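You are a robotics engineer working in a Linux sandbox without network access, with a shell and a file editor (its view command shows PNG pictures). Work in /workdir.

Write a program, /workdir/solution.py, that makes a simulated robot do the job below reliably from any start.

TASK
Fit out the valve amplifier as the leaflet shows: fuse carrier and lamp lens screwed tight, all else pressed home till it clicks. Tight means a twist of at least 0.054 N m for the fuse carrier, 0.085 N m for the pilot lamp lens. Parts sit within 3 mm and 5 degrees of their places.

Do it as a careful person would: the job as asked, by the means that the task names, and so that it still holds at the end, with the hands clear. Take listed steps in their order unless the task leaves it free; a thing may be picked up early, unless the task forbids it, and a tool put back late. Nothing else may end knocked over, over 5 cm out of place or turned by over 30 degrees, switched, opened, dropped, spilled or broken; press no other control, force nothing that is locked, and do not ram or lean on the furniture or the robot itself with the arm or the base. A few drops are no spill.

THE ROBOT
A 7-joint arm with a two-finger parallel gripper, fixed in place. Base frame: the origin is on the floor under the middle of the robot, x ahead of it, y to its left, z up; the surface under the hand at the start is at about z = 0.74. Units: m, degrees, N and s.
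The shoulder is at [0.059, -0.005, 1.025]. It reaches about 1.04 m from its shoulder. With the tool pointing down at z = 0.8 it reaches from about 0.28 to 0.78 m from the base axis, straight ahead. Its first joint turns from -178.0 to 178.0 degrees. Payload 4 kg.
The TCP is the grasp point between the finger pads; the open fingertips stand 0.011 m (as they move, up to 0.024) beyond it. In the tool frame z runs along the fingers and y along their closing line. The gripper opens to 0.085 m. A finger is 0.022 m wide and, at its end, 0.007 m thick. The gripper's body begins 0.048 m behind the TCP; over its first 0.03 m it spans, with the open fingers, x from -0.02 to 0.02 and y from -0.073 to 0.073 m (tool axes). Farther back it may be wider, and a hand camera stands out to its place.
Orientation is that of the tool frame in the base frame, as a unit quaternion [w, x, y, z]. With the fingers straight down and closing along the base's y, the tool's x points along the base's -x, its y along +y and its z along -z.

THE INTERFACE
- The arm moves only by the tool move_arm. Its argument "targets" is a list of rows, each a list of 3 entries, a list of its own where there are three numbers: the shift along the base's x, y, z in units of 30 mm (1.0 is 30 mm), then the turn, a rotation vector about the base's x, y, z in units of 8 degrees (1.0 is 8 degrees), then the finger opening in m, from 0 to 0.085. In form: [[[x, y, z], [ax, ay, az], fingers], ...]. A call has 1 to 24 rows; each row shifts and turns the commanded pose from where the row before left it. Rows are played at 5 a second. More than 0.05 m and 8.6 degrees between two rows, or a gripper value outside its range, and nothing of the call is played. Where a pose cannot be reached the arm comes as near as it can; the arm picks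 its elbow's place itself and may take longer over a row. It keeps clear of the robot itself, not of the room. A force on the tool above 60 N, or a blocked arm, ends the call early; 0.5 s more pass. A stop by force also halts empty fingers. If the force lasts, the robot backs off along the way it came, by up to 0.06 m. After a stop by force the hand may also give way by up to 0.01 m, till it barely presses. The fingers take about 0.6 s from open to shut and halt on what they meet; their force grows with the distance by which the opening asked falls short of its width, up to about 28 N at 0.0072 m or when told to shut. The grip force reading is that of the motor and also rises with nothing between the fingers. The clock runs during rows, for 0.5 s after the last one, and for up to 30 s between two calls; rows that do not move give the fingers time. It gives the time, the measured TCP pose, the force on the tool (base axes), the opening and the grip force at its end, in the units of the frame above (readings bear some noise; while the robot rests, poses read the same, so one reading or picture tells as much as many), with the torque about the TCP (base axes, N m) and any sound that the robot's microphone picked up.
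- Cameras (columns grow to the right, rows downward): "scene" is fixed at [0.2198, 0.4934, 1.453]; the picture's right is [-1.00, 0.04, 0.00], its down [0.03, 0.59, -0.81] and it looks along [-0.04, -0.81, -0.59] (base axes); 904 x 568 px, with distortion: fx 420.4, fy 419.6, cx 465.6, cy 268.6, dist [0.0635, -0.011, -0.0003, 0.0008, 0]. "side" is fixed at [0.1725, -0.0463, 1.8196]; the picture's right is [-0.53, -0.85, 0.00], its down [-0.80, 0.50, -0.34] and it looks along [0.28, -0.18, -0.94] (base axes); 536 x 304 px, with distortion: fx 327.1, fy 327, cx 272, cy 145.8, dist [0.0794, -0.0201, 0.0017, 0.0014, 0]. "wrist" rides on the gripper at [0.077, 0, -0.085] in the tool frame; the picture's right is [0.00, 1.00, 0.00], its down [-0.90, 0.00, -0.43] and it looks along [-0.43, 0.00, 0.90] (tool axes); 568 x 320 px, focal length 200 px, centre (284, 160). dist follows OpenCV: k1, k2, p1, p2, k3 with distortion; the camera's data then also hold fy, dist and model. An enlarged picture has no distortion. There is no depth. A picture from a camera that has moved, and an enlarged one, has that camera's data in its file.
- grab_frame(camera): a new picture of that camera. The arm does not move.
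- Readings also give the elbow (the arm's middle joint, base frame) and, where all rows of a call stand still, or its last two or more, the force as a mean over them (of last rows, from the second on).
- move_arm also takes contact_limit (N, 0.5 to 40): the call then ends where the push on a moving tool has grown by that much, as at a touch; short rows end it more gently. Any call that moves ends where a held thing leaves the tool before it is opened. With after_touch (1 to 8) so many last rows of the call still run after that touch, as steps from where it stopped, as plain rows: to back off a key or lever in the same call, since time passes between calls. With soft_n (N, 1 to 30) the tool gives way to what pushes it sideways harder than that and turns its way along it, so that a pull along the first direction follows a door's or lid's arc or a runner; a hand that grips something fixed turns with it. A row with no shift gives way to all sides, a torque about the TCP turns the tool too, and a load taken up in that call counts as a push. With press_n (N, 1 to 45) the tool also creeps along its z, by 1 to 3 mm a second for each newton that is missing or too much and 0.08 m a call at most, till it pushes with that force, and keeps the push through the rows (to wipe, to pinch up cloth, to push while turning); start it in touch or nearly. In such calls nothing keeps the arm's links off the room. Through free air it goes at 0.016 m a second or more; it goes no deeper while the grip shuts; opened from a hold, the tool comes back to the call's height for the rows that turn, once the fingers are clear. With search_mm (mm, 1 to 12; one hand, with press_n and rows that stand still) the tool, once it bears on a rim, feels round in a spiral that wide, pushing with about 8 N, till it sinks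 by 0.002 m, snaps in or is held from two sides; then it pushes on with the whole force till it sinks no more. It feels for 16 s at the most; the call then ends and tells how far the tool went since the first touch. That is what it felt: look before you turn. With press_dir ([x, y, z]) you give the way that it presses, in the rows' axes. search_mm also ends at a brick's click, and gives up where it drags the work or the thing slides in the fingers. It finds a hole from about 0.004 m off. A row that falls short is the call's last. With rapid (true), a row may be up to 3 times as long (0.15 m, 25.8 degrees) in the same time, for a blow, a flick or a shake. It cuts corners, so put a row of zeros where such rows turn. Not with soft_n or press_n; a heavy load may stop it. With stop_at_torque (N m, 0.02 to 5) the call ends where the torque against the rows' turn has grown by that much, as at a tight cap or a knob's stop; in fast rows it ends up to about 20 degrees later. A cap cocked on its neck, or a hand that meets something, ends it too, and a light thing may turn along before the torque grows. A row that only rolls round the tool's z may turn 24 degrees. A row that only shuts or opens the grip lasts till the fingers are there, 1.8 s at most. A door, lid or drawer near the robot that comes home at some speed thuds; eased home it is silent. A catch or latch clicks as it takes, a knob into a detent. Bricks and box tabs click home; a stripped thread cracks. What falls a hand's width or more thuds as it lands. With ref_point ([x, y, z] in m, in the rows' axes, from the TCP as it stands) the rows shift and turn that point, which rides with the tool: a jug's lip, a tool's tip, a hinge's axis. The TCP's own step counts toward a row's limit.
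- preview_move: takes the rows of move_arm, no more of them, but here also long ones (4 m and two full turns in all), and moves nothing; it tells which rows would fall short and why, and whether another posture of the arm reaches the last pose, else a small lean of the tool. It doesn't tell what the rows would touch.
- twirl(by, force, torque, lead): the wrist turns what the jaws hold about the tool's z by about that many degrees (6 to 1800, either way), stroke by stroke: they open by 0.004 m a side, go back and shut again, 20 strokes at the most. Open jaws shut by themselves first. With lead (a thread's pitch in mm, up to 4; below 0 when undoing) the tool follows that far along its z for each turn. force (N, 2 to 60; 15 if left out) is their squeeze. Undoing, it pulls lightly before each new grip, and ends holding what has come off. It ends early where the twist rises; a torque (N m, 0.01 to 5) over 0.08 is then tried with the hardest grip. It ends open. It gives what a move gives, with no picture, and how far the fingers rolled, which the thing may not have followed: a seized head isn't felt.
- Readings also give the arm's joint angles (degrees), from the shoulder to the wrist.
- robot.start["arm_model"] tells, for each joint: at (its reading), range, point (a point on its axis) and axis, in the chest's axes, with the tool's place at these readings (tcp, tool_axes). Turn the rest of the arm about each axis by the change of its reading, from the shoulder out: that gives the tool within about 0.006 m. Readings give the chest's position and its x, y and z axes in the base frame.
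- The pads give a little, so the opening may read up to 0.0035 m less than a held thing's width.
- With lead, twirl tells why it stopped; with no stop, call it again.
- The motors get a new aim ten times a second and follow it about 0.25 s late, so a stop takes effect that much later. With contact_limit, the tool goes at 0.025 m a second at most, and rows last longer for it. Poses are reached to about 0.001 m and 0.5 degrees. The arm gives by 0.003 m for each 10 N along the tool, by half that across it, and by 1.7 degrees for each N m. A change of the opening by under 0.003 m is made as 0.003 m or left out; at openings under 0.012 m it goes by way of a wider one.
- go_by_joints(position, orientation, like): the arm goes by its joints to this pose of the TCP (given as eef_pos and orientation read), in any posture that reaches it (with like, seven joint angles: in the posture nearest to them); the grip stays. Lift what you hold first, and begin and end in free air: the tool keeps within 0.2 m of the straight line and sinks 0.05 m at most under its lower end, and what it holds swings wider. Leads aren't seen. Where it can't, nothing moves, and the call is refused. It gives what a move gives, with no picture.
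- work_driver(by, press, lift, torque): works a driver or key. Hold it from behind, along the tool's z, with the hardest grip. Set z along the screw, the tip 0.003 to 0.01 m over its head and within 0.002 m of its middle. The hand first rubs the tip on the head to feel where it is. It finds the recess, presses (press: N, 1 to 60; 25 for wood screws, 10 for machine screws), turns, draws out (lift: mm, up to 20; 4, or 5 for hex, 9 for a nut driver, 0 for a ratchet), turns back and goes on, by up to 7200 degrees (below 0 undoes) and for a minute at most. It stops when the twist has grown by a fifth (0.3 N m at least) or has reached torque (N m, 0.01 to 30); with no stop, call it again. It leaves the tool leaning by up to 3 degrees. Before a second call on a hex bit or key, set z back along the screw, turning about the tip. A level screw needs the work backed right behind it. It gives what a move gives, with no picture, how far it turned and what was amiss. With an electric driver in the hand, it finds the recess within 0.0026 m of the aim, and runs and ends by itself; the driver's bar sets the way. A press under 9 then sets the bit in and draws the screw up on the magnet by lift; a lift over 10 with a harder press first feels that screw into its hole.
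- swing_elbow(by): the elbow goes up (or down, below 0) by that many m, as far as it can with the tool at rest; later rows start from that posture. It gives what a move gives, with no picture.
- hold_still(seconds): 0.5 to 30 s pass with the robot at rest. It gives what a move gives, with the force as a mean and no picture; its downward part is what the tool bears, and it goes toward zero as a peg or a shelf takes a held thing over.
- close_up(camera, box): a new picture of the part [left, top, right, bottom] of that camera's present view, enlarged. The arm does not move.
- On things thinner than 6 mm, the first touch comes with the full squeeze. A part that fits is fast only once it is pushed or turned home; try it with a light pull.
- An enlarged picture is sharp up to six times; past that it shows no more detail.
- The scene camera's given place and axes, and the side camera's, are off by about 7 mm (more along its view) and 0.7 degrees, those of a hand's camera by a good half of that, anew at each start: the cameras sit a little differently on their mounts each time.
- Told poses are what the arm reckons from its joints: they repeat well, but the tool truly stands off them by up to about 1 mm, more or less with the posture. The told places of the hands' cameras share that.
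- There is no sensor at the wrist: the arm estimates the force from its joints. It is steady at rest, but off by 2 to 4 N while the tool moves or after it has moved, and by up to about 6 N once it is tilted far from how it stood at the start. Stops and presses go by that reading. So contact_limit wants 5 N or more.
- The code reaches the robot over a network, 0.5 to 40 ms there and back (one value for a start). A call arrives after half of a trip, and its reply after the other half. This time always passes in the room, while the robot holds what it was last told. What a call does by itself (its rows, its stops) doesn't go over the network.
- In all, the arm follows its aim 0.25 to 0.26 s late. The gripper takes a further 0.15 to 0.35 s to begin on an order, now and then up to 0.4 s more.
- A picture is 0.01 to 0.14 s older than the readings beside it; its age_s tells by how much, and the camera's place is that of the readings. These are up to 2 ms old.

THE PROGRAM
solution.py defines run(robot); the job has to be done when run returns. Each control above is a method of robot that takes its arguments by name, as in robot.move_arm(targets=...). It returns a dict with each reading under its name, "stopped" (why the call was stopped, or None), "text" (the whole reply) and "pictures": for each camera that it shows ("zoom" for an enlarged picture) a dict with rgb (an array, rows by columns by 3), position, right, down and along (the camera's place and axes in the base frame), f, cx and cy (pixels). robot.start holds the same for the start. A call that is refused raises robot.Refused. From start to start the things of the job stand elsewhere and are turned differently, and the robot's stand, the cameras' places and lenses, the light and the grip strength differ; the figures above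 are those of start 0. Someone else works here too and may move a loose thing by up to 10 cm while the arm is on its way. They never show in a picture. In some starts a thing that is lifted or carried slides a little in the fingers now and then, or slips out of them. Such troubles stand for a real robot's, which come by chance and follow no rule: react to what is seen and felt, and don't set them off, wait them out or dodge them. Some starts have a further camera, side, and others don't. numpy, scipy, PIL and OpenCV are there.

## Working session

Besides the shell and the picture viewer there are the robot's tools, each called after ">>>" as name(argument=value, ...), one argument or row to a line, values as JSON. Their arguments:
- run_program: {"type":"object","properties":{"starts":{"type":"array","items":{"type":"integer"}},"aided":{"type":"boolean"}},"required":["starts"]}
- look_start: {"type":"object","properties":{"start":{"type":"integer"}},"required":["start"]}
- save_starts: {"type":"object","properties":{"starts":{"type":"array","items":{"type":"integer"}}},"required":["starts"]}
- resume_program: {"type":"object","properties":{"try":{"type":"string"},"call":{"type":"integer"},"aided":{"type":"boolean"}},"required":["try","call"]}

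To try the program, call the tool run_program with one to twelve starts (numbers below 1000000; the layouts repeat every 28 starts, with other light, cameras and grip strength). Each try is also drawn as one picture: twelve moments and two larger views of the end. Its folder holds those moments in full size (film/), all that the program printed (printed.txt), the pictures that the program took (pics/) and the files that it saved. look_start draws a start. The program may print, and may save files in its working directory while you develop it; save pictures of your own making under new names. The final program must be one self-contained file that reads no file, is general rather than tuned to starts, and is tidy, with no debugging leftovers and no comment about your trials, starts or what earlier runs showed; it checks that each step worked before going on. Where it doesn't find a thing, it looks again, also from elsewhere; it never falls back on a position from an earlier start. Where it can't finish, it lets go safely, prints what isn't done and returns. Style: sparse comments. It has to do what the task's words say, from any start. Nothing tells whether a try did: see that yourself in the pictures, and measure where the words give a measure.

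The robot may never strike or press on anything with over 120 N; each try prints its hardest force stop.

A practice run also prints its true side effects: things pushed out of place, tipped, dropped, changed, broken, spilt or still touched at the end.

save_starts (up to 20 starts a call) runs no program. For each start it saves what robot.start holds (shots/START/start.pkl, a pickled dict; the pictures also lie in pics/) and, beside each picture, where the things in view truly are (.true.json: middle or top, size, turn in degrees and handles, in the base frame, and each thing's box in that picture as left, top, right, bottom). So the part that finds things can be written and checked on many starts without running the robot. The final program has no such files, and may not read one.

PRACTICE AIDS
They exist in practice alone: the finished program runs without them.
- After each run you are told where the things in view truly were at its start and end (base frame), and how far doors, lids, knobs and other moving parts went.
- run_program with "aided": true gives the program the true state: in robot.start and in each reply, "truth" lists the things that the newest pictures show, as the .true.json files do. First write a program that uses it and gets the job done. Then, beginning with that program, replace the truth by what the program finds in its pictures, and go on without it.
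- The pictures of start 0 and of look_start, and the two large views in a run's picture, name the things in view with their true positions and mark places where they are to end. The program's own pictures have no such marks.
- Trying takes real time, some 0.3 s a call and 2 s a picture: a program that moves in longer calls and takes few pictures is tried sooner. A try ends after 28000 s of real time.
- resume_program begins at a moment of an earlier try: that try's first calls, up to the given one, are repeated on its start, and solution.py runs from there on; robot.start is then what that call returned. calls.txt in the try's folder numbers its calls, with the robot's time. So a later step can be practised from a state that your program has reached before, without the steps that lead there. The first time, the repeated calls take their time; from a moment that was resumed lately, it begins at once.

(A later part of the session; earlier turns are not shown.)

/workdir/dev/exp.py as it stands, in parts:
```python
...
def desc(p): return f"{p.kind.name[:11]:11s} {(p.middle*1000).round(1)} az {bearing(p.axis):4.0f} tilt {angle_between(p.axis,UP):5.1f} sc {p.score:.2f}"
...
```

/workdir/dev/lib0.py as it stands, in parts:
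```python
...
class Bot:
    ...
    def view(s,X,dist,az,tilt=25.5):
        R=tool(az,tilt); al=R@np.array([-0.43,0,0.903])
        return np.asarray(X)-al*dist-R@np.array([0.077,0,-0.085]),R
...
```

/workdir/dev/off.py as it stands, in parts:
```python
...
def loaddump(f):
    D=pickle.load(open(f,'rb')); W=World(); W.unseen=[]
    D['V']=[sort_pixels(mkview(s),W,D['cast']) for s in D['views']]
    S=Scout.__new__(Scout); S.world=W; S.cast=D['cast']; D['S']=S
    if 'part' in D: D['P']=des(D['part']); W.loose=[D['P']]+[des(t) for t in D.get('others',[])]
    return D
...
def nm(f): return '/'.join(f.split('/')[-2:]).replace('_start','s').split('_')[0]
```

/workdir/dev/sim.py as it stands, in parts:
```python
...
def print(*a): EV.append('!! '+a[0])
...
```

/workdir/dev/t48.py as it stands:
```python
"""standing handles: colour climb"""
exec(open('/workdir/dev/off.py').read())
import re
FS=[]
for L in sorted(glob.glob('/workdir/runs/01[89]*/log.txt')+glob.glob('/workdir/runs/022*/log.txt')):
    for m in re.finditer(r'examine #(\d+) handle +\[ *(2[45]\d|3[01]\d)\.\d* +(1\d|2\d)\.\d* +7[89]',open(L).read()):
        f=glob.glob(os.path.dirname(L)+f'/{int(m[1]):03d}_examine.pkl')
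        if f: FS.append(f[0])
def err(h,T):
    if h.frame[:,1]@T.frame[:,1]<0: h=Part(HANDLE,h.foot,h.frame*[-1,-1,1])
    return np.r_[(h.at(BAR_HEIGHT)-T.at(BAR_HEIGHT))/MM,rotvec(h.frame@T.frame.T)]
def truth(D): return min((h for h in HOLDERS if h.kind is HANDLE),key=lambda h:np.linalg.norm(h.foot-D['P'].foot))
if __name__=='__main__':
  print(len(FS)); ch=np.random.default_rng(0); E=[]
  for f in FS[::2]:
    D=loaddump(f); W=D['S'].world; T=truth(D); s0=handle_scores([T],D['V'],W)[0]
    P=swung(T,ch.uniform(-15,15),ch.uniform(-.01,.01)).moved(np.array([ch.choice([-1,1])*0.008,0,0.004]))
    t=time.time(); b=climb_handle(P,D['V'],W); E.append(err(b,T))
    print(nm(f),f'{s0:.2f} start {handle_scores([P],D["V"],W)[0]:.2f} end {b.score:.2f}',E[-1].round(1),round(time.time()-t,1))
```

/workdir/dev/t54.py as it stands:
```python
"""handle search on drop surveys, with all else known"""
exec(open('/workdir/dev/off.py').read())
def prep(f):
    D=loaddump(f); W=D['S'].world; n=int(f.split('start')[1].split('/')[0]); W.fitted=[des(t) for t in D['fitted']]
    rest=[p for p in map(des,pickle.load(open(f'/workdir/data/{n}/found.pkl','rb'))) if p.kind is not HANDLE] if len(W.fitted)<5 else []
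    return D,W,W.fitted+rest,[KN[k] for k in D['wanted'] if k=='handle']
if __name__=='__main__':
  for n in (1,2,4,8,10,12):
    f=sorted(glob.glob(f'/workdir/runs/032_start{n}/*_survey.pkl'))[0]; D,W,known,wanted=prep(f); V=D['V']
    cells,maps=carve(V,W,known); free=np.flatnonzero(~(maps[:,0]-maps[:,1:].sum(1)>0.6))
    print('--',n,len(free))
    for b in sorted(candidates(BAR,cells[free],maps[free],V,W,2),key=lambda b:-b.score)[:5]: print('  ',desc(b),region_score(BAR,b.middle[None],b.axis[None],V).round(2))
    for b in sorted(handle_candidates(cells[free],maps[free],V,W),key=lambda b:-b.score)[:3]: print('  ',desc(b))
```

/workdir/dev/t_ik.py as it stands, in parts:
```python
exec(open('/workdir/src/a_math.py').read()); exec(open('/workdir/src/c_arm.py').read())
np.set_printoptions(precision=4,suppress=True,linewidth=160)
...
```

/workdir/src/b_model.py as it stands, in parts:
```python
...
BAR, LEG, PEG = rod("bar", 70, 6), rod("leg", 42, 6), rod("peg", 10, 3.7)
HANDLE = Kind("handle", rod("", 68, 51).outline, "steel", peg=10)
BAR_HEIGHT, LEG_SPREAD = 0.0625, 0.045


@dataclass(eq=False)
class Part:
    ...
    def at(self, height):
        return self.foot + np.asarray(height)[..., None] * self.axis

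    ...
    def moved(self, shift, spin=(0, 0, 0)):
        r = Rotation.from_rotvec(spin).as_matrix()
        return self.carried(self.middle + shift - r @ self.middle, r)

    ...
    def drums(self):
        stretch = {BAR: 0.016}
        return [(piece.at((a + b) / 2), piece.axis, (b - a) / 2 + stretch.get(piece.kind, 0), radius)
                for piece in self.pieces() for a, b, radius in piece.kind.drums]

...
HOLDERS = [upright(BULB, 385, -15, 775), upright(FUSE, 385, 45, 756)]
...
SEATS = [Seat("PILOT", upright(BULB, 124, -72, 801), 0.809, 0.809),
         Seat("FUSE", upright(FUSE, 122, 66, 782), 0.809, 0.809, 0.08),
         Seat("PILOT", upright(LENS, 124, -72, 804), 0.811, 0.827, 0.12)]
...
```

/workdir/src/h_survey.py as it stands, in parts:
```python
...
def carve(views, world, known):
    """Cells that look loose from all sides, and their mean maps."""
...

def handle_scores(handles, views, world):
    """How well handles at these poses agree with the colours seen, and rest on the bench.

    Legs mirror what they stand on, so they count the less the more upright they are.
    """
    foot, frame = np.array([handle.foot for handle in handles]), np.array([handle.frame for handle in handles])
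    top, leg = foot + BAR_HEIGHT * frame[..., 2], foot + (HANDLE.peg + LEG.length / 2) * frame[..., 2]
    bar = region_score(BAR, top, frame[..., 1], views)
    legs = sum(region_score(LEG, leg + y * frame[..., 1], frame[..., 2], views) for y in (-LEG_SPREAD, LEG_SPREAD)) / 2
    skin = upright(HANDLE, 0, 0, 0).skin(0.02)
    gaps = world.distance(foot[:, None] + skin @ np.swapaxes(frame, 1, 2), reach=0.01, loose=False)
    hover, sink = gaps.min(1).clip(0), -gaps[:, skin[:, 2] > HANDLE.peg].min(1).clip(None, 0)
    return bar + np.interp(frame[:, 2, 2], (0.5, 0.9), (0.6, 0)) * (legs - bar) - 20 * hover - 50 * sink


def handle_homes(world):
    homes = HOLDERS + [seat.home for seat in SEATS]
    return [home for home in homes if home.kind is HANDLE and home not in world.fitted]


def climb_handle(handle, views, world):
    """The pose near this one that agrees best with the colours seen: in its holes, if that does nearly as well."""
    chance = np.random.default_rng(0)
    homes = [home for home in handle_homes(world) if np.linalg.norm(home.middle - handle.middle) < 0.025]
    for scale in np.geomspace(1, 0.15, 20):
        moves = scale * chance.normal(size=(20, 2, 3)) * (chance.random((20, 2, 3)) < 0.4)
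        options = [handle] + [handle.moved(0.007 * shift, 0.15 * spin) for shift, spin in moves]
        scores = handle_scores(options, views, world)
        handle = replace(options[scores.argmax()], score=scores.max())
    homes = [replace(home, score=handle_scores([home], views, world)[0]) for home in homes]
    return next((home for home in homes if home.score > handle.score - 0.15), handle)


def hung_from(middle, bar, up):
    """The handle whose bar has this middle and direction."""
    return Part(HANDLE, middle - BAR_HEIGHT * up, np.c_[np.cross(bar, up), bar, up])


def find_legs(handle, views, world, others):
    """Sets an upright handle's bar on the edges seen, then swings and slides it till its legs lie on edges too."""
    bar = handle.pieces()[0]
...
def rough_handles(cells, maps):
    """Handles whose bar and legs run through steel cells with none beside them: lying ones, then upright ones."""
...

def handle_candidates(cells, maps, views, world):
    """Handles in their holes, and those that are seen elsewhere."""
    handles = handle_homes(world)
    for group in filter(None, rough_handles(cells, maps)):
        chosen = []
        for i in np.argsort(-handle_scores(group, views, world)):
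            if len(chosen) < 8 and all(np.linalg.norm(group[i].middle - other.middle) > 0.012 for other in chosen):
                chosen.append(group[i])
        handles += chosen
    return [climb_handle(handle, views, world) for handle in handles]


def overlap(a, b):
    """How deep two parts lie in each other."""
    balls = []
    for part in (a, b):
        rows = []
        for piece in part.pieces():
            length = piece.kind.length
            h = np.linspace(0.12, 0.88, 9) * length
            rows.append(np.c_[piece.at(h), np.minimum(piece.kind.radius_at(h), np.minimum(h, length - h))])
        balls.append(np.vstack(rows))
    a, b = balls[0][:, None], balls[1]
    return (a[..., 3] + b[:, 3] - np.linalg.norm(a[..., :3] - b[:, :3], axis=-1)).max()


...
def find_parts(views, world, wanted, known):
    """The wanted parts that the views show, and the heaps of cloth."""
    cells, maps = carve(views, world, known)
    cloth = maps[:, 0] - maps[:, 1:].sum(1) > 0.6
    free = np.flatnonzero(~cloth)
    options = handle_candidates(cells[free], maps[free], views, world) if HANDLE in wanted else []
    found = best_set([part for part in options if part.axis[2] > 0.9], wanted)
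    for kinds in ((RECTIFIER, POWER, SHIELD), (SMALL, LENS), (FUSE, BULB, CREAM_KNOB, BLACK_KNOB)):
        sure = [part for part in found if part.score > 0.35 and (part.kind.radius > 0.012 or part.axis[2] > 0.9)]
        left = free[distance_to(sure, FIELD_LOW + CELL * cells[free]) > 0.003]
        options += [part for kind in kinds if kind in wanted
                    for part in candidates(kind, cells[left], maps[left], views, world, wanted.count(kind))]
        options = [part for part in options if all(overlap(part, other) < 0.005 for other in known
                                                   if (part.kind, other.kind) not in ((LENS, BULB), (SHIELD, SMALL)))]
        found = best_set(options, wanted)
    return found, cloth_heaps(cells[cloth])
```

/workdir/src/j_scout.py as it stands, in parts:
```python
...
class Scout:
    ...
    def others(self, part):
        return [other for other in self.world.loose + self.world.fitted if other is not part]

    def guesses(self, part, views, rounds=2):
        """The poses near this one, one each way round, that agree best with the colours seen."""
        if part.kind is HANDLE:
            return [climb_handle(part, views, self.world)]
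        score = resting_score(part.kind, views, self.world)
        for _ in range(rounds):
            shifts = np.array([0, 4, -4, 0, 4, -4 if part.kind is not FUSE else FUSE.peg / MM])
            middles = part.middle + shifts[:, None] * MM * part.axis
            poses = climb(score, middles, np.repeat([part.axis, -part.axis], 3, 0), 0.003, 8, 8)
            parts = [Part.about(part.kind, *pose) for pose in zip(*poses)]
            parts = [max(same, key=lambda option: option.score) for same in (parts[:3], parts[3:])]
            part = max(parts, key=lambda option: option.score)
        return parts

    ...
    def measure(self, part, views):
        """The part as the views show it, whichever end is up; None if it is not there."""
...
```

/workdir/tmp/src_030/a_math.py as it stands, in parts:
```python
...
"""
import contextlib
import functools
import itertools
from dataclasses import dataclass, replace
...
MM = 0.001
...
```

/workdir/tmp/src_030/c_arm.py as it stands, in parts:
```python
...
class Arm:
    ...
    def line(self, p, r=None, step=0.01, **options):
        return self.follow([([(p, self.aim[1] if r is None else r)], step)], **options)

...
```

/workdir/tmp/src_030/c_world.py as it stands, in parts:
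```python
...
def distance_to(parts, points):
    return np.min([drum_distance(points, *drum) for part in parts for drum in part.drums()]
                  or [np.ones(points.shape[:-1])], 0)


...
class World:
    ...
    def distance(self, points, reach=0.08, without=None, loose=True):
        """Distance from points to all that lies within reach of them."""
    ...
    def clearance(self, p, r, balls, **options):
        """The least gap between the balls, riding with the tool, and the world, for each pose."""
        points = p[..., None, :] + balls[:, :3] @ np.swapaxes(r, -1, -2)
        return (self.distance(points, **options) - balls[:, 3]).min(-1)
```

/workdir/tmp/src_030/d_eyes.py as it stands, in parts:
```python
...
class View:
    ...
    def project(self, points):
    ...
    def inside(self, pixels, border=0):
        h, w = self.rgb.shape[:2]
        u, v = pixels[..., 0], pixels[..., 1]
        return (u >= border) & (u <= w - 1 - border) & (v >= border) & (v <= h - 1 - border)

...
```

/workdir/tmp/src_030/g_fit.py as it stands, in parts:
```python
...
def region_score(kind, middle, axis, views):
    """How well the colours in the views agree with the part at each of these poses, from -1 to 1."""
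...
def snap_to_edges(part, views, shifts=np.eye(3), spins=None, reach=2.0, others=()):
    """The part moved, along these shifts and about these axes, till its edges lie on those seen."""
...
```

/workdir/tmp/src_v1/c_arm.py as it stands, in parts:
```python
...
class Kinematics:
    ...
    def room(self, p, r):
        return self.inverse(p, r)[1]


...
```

```bash
cd /workdir; python3 - <<'E'
p='src/h_survey.py'; s=open(p).read()
a=s.index('def handle_scores'); b=s.index('def hung_from')
s=s[:a]+'''def handle_scores(handles, views, world):
    """How well handles at these poses agree with the colours seen, and rest on the bench.

    Legs mirror what they stand on, so they count the less the more upright they are.
    """
    foot, frame = np.array([handle.foot for handle in handles]), np.array([handle.frame for handle in handles])
    top, leg = foot + BAR_HEIGHT * frame[..., 2], foot + (HANDLE.peg + LEG.length / 2) * frame[..., 2]
    bar = region_score(BAR, top, frame[..., 1], views)
    legs = sum(region_score(LEG, leg + y * frame[..., 1], frame[..., 2], views) for y in (-LEG_SPREAD, LEG_SPREAD)) / 2
    gaps = world.clearance(foot, frame, HANDLE_BALLS[:, None], reach=0.016, loose=False)
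    hover, sink = gaps.min(1).clip(0), -gaps[:, 2:].min(1).clip(None, 0)
    return bar + np.interp(frame[:, 2, 2], (0.5, 0.9), (0.6, 0)) * (legs - bar) - 20 * hover - 40 * sink


def handle_homes(views, world):
    """Handles in the holes that may hold one."""
    homes = [home for home in HOLDERS + [seat.home for seat in SEATS]
             if home.kind is HANDLE and home not in world.fitted]
    return [replace(home, score=score) for home, score in zip(homes, handle_scores(homes, views, world))]


def settle_handle(handle, views, world, others):
    """The pose near this one that agrees best with what is seen: in its holes, if that does nearly as well."""
    chance = np.random.default_rng(0)
    homes = [home for home in handle_homes(views, world) if np.linalg.norm(home.middle - handle.middle) < 0.025]
    for scale in np.geomspace(1, 0.15, 20):
        moves = scale * chance.normal(size=(20, 2, 3)) * (chance.random((20, 2, 3)) < 0.4)
        options = [handle] + [handle.moved(0.007 * shift, 0.15 * spin) for shift, spin in moves]
        scores = handle_scores(options, views, world)
        handle = replace(options[scores.argmax()], score=scores.max())
    if homes and homes[0].score > max(0.25, handle.score - 0.15):
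        return homes[0]
    if handle.score < 0:
        return handle
    views = [view for view in views if view.inside(view.project(handle.middle), -40)] or views

    def sharpened(start, reach):
        sharp = snap_to_edges(start, views, reach=reach, others=others)
        return replace(sharp, score=1.2 * sharp.score + 0.4 * handle_scores([sharp], views, world)[0])

    best = max((sharpened(start, 1) for start in [handle] + homes), key=lambda option: option.score)
    for shift, spin in chance.normal(size=(7, 2, 3)):
        best = max(best, sharpened(best.moved(1.5 * MM * shift, 0.06 * spin), 3), key=lambda option: option.score)
    return best


'''+s[b:]
a=s.index('def handle_candidates'); b=s.index('def overlap')
s=s[:a]+'''def handle_candidates(cells, maps, views, world, count, known):
    """Handles in their holes and, unless that accounts for so many, those that are seen elsewhere."""
    homes = [home for home in handle_homes(views, world) if distance_to(known, home.at(BAR_HEIGHT)) > 0]
    if sum(home.score > 0.3 for home in homes) >= count:
        return homes
    handles = [home for home in homes if home.score > 0]
    for group, most in zip(rough_handles(cells, maps), (8, 4)):
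        chosen = []
        for i in np.argsort(-handle_scores(group, views, world)) if group else ():
            if len(chosen) < most and all(np.linalg.norm(group[i].middle - other.middle) > 0.012 for other in chosen):
                chosen.append(group[i])
        handles += chosen
    return [settle_handle(handle, views, world, known) for handle in handles]


'''+s[b:]
s=s.replace("""    options = handle_candidates(cells[free], maps[free], views, world) if HANDLE in wanted else []
""","""    handles = wanted.count(HANDLE)
    options = handle_candidates(cells[free], maps[free], views, world, handles, known) if handles else []
""")
s=s.replace("""    gaps = world.clearance(foot, frame, HANDLE_BALLS[:, None], reach=0.016, loose=False)
""","""    points = foot[:, None] + HANDLE_BALLS[:, :3] @ np.swapaxes(frame, 1, 2)
    gaps = world.distance(points, reach=0.016, loose=False) - HANDLE_BALLS[:, 3]
""")
open(p,'w').write(s)
p='src/b_model.py'; s=open(p).read()
s=s.replace("""BAR_HEIGHT, LEG_SPREAD = 0.0625, 0.045
""","""BAR_HEIGHT, LEG_SPREAD = 0.0625, 0.045
HANDLE_BALLS = np.array([(0, y, z, 3.7 if z < 10 else 6) for z in (3.7, 16, 25, 34, 43, 52) for y in (-45, 45)]
                        + [(0, y, 62.5, 6) for y in range(-36, 37, 9)]) * MM  # x, y, z and radius; the pegs first
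""")
open(p,'w').write(s)
p='src/j_scout.py'; s=open(p).read()
s=s.replace("[climb_handle(part, views, self.world)]","[settle_handle(part, views, self.world, self.others(part))]")
open(p,'w').write(s)
E
cat > dev/t56.py <<'E'
__name__='x'; exec(open('/workdir/dev/t54.py').read())
FS=[sorted(glob.glob(f'/workdir/runs/032_start{n}/*_survey.pkl'))[0] for n in (1,2,4,8,10,12)]+['/workdir/runs/031_start13/015_survey.pkl','/workdir/runs/018_start33/092_survey.pkl']
FS+=[f'/workdir/runs/{x}_survey.pkl' for x in ('032_start1/005','032_start4/004','032_start8/004','032_start12/005','032_start8/009','032_start12/010','032_start4/009','032_start1/010')]
for f in FS[int(sys.argv[1])::2]:
    D,W,known,wanted=prep(f); V=D['V']; W.fitted=[next((s.home for s in SEATS if s.home.kind is p.kind and np.linalg.norm(s.home.foot-p.foot)<.01),p) for p in W.fitted]
    cells,maps=carve(V,W,known); free=np.flatnonzero(~(maps[:,0]-maps[:,1:].sum(1)>0.6)); t=time.time()
    C=handle_candidates(cells[free],maps[free],V,W,len(wanted),known); C=[p for p in C if all(overlap(p,k)<0.005 for k in known)]; print('--',nm(f),len(wanted),round(time.time()-t))
    S=[]
    for b in sorted(C,key=lambda b:-b.score):
        if len(S)<len(wanted)+1 and all(overlap(b,x)<.005 for x in S): S.append(b); print('  ',desc(b)[11:])
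E
python3 dev/t56.py 0 > tmp/a.txt 2>&1 & python3 dev/t56.py 1 > tmp/b.txt 2>&1; wait; cat tmp/a.txt tmp/b.txt
```

```text
-- 032s1/004 2 40
    [310.  20. 792.] az    0 tilt   0.0 sc 0.46
    [-135.3   -6.2  809.6] az   43 tilt  90.1 sc 0.16
    [-124.4   27.9  890.5] az -116 tilt 158.0 sc 0.07
-- 032s4/003 2 69
    [314.5  20.  792.4] az   -1 tilt   9.8 sc 0.31
    [279.5  19.8 781.9] az   -0 tilt  70.0 sc 0.27
-- 032s10/007 1 51
    [348.8  17.5 791.7] az   -7 tilt  72.8 sc 0.35
    [-175.2   13.8  876.2] az  -93 tilt  97.0 sc 0.12
-- 031s13/015 1 52
    [-184.2  -12.5  819.2] az  -21 tilt  26.6 sc 0.10
    [-167.1   18.6  868.1] az -125 tilt  91.8 sc -0.03
-- 032s1/005 2 34
    [310.  20. 792.] az    0 tilt   0.0 sc 0.42
    [-137.5   -9.1  809.9] az   44 tilt  90.2 sc 0.19
    [-93.2 -16.5 856.2] az   85 tilt 174.9 sc 0.05
-- 032s8/004 2 26
    [310.  20. 792.] az    0 tilt   0.0 sc 0.43
    [217.9  28.2 769.1] az -180 tilt 110.9 sc 0.22
    [-274.1 -186.1  761.9] az  -90 tilt  32.2 sc 0.04
-- 032s8/009 1 23
    [217.8  28.2 769.5] az -179 tilt 110.9 sc 0.23
    [-182.    -1.4  850.3] az    3 tilt  27.7 sc 0.20
-- 032s4/009 1 20
    [282.3  20.3 774.3] az   -0 tilt  89.6 sc 0.29
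    [-180.7  -10.4  849.6] az   -2 tilt  25.2 sc 0.19
-- 032s2/007 1 51
    [349.2  32.2 784.3] az   17 tilt  75.1 sc 0.33
    [-153.4   -9.   897. ] az -179 tilt 160.7 sc 0.14
-- 032s8/003 2 22
    [310.  20. 792.] az    0 tilt   0.0 sc 0.44
    [218.   28.2 769.5] az -180 tilt 110.4 sc 0.20
    [-264.2 -181.6  761.5] az -107 tilt  27.0 sc 0.06
-- 032s12/004 2 19
    [310.  20. 792.] az    0 tilt   0.0 sc 0.44
    [-188.1  -11.8  794.1] az  -91 tilt  69.4 sc 0.22
-- 018s33/092 1 44
    [-187.3  -41.6  794.3] az -110 tilt  75.5 sc 0.24
    [-159.4   11.2  823.9] az -176 tilt  17.6 sc 0.17
-- 032s4/004 2 72
    [314.9  20.1 793.4] az   -3 tilt   9.0 sc 0.34
    [279.3  20.3 782.8] az   -0 tilt  71.3 sc 0.30
-- 032s12/005 2 18
    [310.  20. 792.] az    0 tilt   0.0 sc 0.43
    [-188.7  -12.   795. ] az  -91 tilt  69.7 sc 0.28
    [-131.7  -16.   852. ] az -176 tilt  90.2 sc -0.02
-- 032s12/010 1 13
    [-160.4   -5.7  870.7] az  137 tilt  27.1 sc 0.12
    [-144.3   -4.6  894.7] az   -5 tilt  82.8 sc 0.07
-- 032s1/010 1 40
    [-178.8  -11.3  850.5] az  -20 tilt  20.8 sc 0.19
    [-135.4   -6.1  809.7] az   44 tilt  90.6 sc 0.17
```

```bash
cd /workdir; python3 - <<'E'
p='src/f_colour.py'; s=open(p).read()
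s=s.rstrip('\n')+'''


def blanked(view, parts):
    """The sorted view without the pixels that show these parts."""
    view, mask = copy.copy(view), np.zeros(view.room.shape, np.uint8)
    for middle, axis, half, radius in (drum for part in parts for drum in part.drums()):
        ends = middle + np.outer((-half, half), axis)
        depth = ((ends - view.at) @ view.axes[:, 2]).min()
        if depth > 0.05:
            cv2.line(mask, *np.round(view.project(ends)).astype(int), 1, int(2 * radius * view.focal[0] / depth) + 3)
    view.room, view.hidden = view.room * (mask == 0), view.hidden | (mask > 0)
    return view


'''
open(p,'w').write(s)
p='src/a_math.py'; s=open(p).read()
s=s.replace("import contextlib\n","import contextlib\nimport copy\n"); open(p,'w').write(s)
p='src/h_survey.py'; s=open(p).read()
s=s.replace("""    handles = [home for home in homes if home.score > 0]
""","""    handles, views = [home for home in homes if home.score > 0], [blanked(view, known) for view in views]
""")
open(p,'w').write(s)
E
tail -c 50 tmp/src_030/f_colour.py | od -c | tail -3; grep -n "class View" -A42 src/d_eyes.py | grep -n "soft\|cached" 
python3 dev/t56.py 0 > tmp/a.txt 2>&1 & python3 dev/t56.py 1 > tmp/b.txt 2>&1; wait; cat tmp/a.txt tmp/b.txt
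```

```text
0000040   )  \n                   r   e   t   u   r   n       v   i   e
0000060   w  \n
0000062
18:21-    @functools.cached_property
19:22-    def soft(self):
-- 032s1/004 2 32
    [310.  20. 792.] az    0 tilt   0.0 sc 0.46
    [-135.3   -6.2  809.5] az   44 tilt  89.9 sc 0.16
    [-147.1  -10.3  835.9] az  132 tilt  15.0 sc 0.10
-- 032s4/003 2 51
    [314.5  20.  792.4] az   -1 tilt   9.8 sc 0.31
    [280.   20.  781.3] az   -1 tilt  68.2 sc 0.28
-- 032s10/007 1 38
    [348.9  17.5 791.7] az   -8 tilt  72.8 sc 0.35
    [-191.1   -7.3  821.8] az   20 tilt  33.8 sc 0.07
-- 031s13/015 1 33
    [-192.7  -17.9  785.8] az  -35 tilt  27.8 sc 0.21
    [-171.4   20.1  857.2] az -119 tilt  90.8 sc 0.06
-- 032s1/005 2 37
    [310.  20. 792.] az    0 tilt   0.0 sc 0.43
    [-137.5   -9.1  809.9] az   44 tilt  90.2 sc 0.19
    [-93.2 -16.5 856.2] az   85 tilt 174.9 sc 0.05
-- 032s8/004 2 21
    [310.  20. 792.] az    0 tilt   0.0 sc 0.43
    [217.9  28.2 769.1] az -180 tilt 110.9 sc 0.22
    [-50.9 -12.3 869. ] az  153 tilt  43.2 sc -0.03
-- 032s8/009 1 15
    [217.8  28.2 769.5] az -179 tilt 110.9 sc 0.23
    [-174.9   26.1  850. ] az  -94 tilt   4.3 sc 0.09
-- 032s4/009 1 11
    [282.3  20.3 774.3] az   -0 tilt  89.6 sc 0.29
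    [-175.7  -10.4  846.8] az   -7 tilt  15.6 sc 0.02
-- 032s2/007 1 38
    [349.2  32.3 784.3] az   17 tilt  75.1 sc 0.34
    [-148.3    7.1  850.2] az -178 tilt  38.1 sc 0.09
-- 032s8/003 2 10
    [310.  20. 792.] az    0 tilt   0.0 sc 0.44
    [218.   28.2 769.5] az -180 tilt 110.4 sc 0.20
-- 032s12/004 2 16
    [310.  20. 792.] az    0 tilt   0.0 sc 0.44
    [-188.1  -11.9  794.1] az  -91 tilt  69.4 sc 0.22
-- 018s33/092 1 30
    [-187.3  -41.9  793.1] az -111 tilt  73.4 sc 0.23
    [-147.1   22.6  900.8] az  148 tilt 158.7 sc 0.09
-- 032s4/004 2 58
    [314.9  20.1 793.4] az   -2 tilt   9.1 sc 0.34
    [279.3  20.3 782.8] az   -0 tilt  71.3 sc 0.30
-- 032s12/005 2 22
    [310.  20. 792.] az    0 tilt   0.0 sc 0.44
    [-188.7  -12.   795. ] az  -91 tilt  69.7 sc 0.28
    [-131.7  -16.   852. ] az -176 tilt  90.2 sc -0.02
-- 032s12/010 1 8
    [-132.6  -10.1  873.2] az   90 tilt  26.0 sc 0.14
    [-161.1   -7.7  868.8] az  119 tilt  26.4 sc 0.03
-- 032s1/010 1 38
    [-135.4   -6.3  809.7] az   43 tilt  90.5 sc 0.18
    [-159.4   19.1  896.5] az  -70 tilt 174.3 sc 0.10
```

```bash
cd /workdir; python3 - <<'E'
p='src/f_colour.py'; s=open(p).read(); open(p,'w').write(s.rstrip('\n')+'\n')
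p='src/h_survey.py'; s=open(p).read()
s=s.replace("1.2 * sharp.score + 0.4 * handle_scores","1.5 * sharp.score + 0.5 * handle_scores"); open(p,'w').write(s)
p='src/j_scout.py'; s=open(p).read()
s=s.replace("""            return [settle_handle(part, views, self.world, self.others(part))]
""","""            others = self.others(part)
            return [settle_handle(part, [blanked(view, others) for view in views], self.world, others)]
"""); open(p,'w').write(s)
E
cat > dev/t49.py <<'E'
__name__='x'; exec(open('/workdir/dev/t48.py').read())
for f in FS[int(sys.argv[1])::2]:
    D=loaddump(f); W=D['S'].world; T=truth(D); S=D['S']; P=D['P']; t=time.time()
    a=S.measure(P,D['V']); s=f'{nm(f)} {a.score:.2f} {err(a,T).round(1)} {time.time()-t:.0f}'
    c=f.replace('examine','confirm').replace(f[-15:-12]+'_',f'{int(f[-15:-12])+1:03d}_')
    if os.path.exists(c):
        C=loaddump(c); t=time.time(); s+=f" confirm {C['S'].guesses(C['P'],C['V'],1)[0].score:.2f} {time.time()-t:.0f}"
    print(s,flush=True)
E
python3 dev/t49.py 0 > tmp/a.txt 2>&1 & python3 dev/t49.py 1 > tmp/b.txt 2>&1; wait; sort tmp/a.txt tmp/b.txt | sed 's/  */ /g' | paste - - 
```

```text
018s1/074 0.24 [-0.5 0.5 0.2 -0. 0. 0.4] 10 confirm 0.43 1	018s1/078 0.26 [-0.8 0.3 0.3 -0. 0. 0.5] 10 confirm 0.42 1
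018s10/070 0.28 [-0.1 0.1 0. -0. -0. -0. ] 7 confirm 0.46 0	018s10/074 0.33 [-0.1 0.1 0. 0. 0. -0.1] 6 confirm 0.45 1
018s2/080 0.29 [-1. 0.2 -0.9 -0. -0. -0.1] 8 confirm 0.45 0	018s2/084 0.32 [-0.3 0.3 0.1 -0. 0. 0.2] 6 confirm 0.40 1
018s31/073 0.30 [ 0. 0.2 0.9 -0. 0. 0.5] 6 confirm 0.49 0	018s31/077 0.32 [0.1 0.3 0.9 0. 0. 0.5] 7 confirm 0.46 1
018s32/078 0.27 [ 0.2 -0.1 -0.4 0. -0. -0.6] 8 confirm 0.47 1	018s32/082 0.28 [ 0.2 -0.1 -0.5 0. -0. -0.9] 7 confirm 0.44 1
018s33/082 0.23 [ 0.5 -0.4 -0.4 0. -0. -0.1] 6 confirm 0.44 1	018s34/007 0.29 [-0. 0.3 -0.1 -0. -0. 0.1] 6 confirm 0.63 0
018s34/079 0.31 [-0.3 0.5 -0.2 -0. -0. 0. ] 6 confirm 0.37 1	018s34/081 0.32 [ 0.1 0.2 -0.2 -0. 0. 0.1] 7
018s35/076 0.27 [-1.2 -0.2 -0.9 0. -0. -0.1] 22 confirm 0.55 0	018s35/080 0.24 [-1.4 0.5 -1.2 0. -0. 0. ] 5 confirm 0.35 0
018s39/076 0.29 [-0.2 -0.1 0.4 0. 0. -0.1] 8 confirm 0.50 1	018s39/080 0.27 [-0.2 -0.1 0.2 -0. 0. 0.4] 8 confirm 0.52 0
018s9/079 0.34 [ 0.4 -0.4 0.3 -0. 0. 0.2] 5 confirm 0.48 1	018s9/083 0.38 [ 0.1 -0.2 0.1 -0. -0. -0.1] 7 confirm 0.47 1
019s56/080 0.22 [-0. -0.1 -0.8 0. -0. -1.5] 7 confirm 0.42 1	019s56/084 0.25 [ 0.6 -0.4 -1.7 -0. -0. -0.1] 8 confirm 0.38 0
019s57/078 0.29 [-0.2 0.2 -0.1 0. -0. -0.1] 8 confirm 0.43 1	019s57/082 0.30 [-0.1 0.3 0.2 -0. -0. -0.4] 4 confirm 0.40 0
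019s58/076 0.29 [-0.5 0.6 0.8 -0. 0. 0.4] 6 confirm 0.48 0	019s58/080 0.31 [-0.2 0.9 0.3 0. -0. 0.1] 5 confirm 0.35 0
019s59/072 0.28 [ 0.1 -0.2 -0.4 -0. -0. -0.4] 7 confirm 0.41 0	019s59/076 0.26 [ 0.1 -0.3 -0.8 0. -0. -0.3] 7 confirm 0.47 0
019s60/079 0.29 [-0.1 -0.1 -0.1 0. 0. 0. ] 8 confirm 0.44 0	019s60/082 0.29 [-0.2 0.3 0. 0. 0. 0.3] 8 confirm 0.40 0
019s60/086 0.30 [-0. -0.4 -0.1 -0. -0. -0.1] 6 confirm 0.42 0	019s61/074 0.29 [-0.1 0.2 -0.2 -0. -0. -0.4] 7 confirm 0.49 0
019s61/078 0.35 [-0.3 -0.1 -0.3 -0. -0. -0.3] 8 confirm 0.49 1	019s62/007 0.28 [-0.1 -0.1 0.1 0. 0. 0. ] 6 confirm 0.66 0
019s62/079 0.33 [-0.1 -0. -0.2 0. 0. -0.2] 6 confirm 0.42 1	019s62/081 0.32 [ 0. -0.1 0.1 0. -0. -0. ] 8
019s63/099 0.22 [ 0.7 0.2 0.8 0. 0. -0.2] 14 confirm 0.56 1	019s63/103 0.29 [-3.8 0.4 -4. 0. -6.8 -0.2] 48 confirm 0.53 1
019s63/107 0.22 [-1.6 1.8 -2.4 0. 0. -1.1] 21 confirm 0.63 0	019s64/078 0.29 [ 0. -0.3 -0.2 -0. -0. -0.5] 11 confirm 0.51 1
019s64/082 0.32 [ 0. -0. -0.5 -0. -0. -0.3] 6 confirm 0.53 0	019s66/070 0.27 [ 0.2 0. 0.2 -0. -0. 0.2] 7 confirm 0.42 0
019s66/074 0.32 [ 0.1 -0.4 -0.1 0. 0. 0.5] 6 confirm 0.44 1	019s68/078 0.26 [ 0.1 0.4 1.3 0. -0. -0.5] 7 confirm 0.50 0
019s68/082 0.30 [ 0.1 0.3 1.1 0. -0. -0.6] 6 confirm 0.47 1	019s69/079 0.27 [ 0.2 -0.5 -0.1 -0. -0. -0.4] 6 confirm 0.44 0
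019s69/083 0.29 [ 0.2 -0.6 -0.9 -0. -0. -0.1] 7 confirm 0.37 0	022s20/004 0.30 [-0.3 -0.4 -0.7 -0. 0. -0.2] 9 confirm 0.67 1
022s24/003 0.28 [-0.1 -0.1 -0.3 0. -0. -0.4] 4 confirm 0.65 0	
```

```bash
cd /workdir && ls && cmp solution.py tmp/solution_030.py && echo same && cat dev/cfg.json && wc -l src/*.py && diff -rq src tmp/src_030; ls dev | tr '\n' ' '
```

```text
data
dev
pics
runs
shots
solution.py
src
start0
tmp
same
{"cached":1,"limit":1500,"same":4,"seats":[17,18]}
    79 src/a_math.py
   204 src/b_model.py
   167 src/c_arm.py
    99 src/c_world.py
   129 src/d_eyes.py
   116 src/d_move.py
   145 src/e_calib.py
   102 src/f_colour.py
   244 src/g_fit.py
   269 src/h_survey.py
   335 src/i_grasp.py
   142 src/j_scout.py
   225 src/k_hands.py
   136 src/l_main.py
  2392 total
Files src/a_math.py and tmp/src_030/a_math.py differ
Files src/b_model.py and tmp/src_030/b_model.py differ
Files src/f_colour.py and tmp/src_030/f_colour.py differ
Files src/h_survey.py and tmp/src_030/h_survey.py differ
Files src/j_scout.py and tmp/src_030/j_scout.py differ
Files src/l_main.py and tmp/src_030/l_main.py differ
L S __pycache__ ba0.py build.py cal0.pkl cal1.pkl cal10.pkl cal12.pkl cal13.pkl cal2.pkl cal4.pkl cal6.pkl cal8.pkl cal9.pkl cfg.json cmp.py cmp50.py ed.py ends.py exp.py hooks.py hooks_base.py lib0.py load.py main.py meas.py meas2.py mon.sh mont.py off.py sim.py stub.sh t1.py t10.py t11.py t12.py t13.py t14.py t15.py t16.py t17.py t18.py t19.py t2.py t20.py t21.py t22.py t23.py t24.py t25.py t26.py t27.py t28.py t29.py t3.py t30.py t31.py t32.py t33.py t4.py t40.py t41.py t42.py t43.py t44.py t45.py t46.py t47.py t48.py t49.py t5.py t50.py t51.py t52.py t53.py t54.py t55.py t56.py t6.py t7.py t8.py t9.py t_cal.py t_cov.py t_ik.py t_lay.py tile.py 
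```

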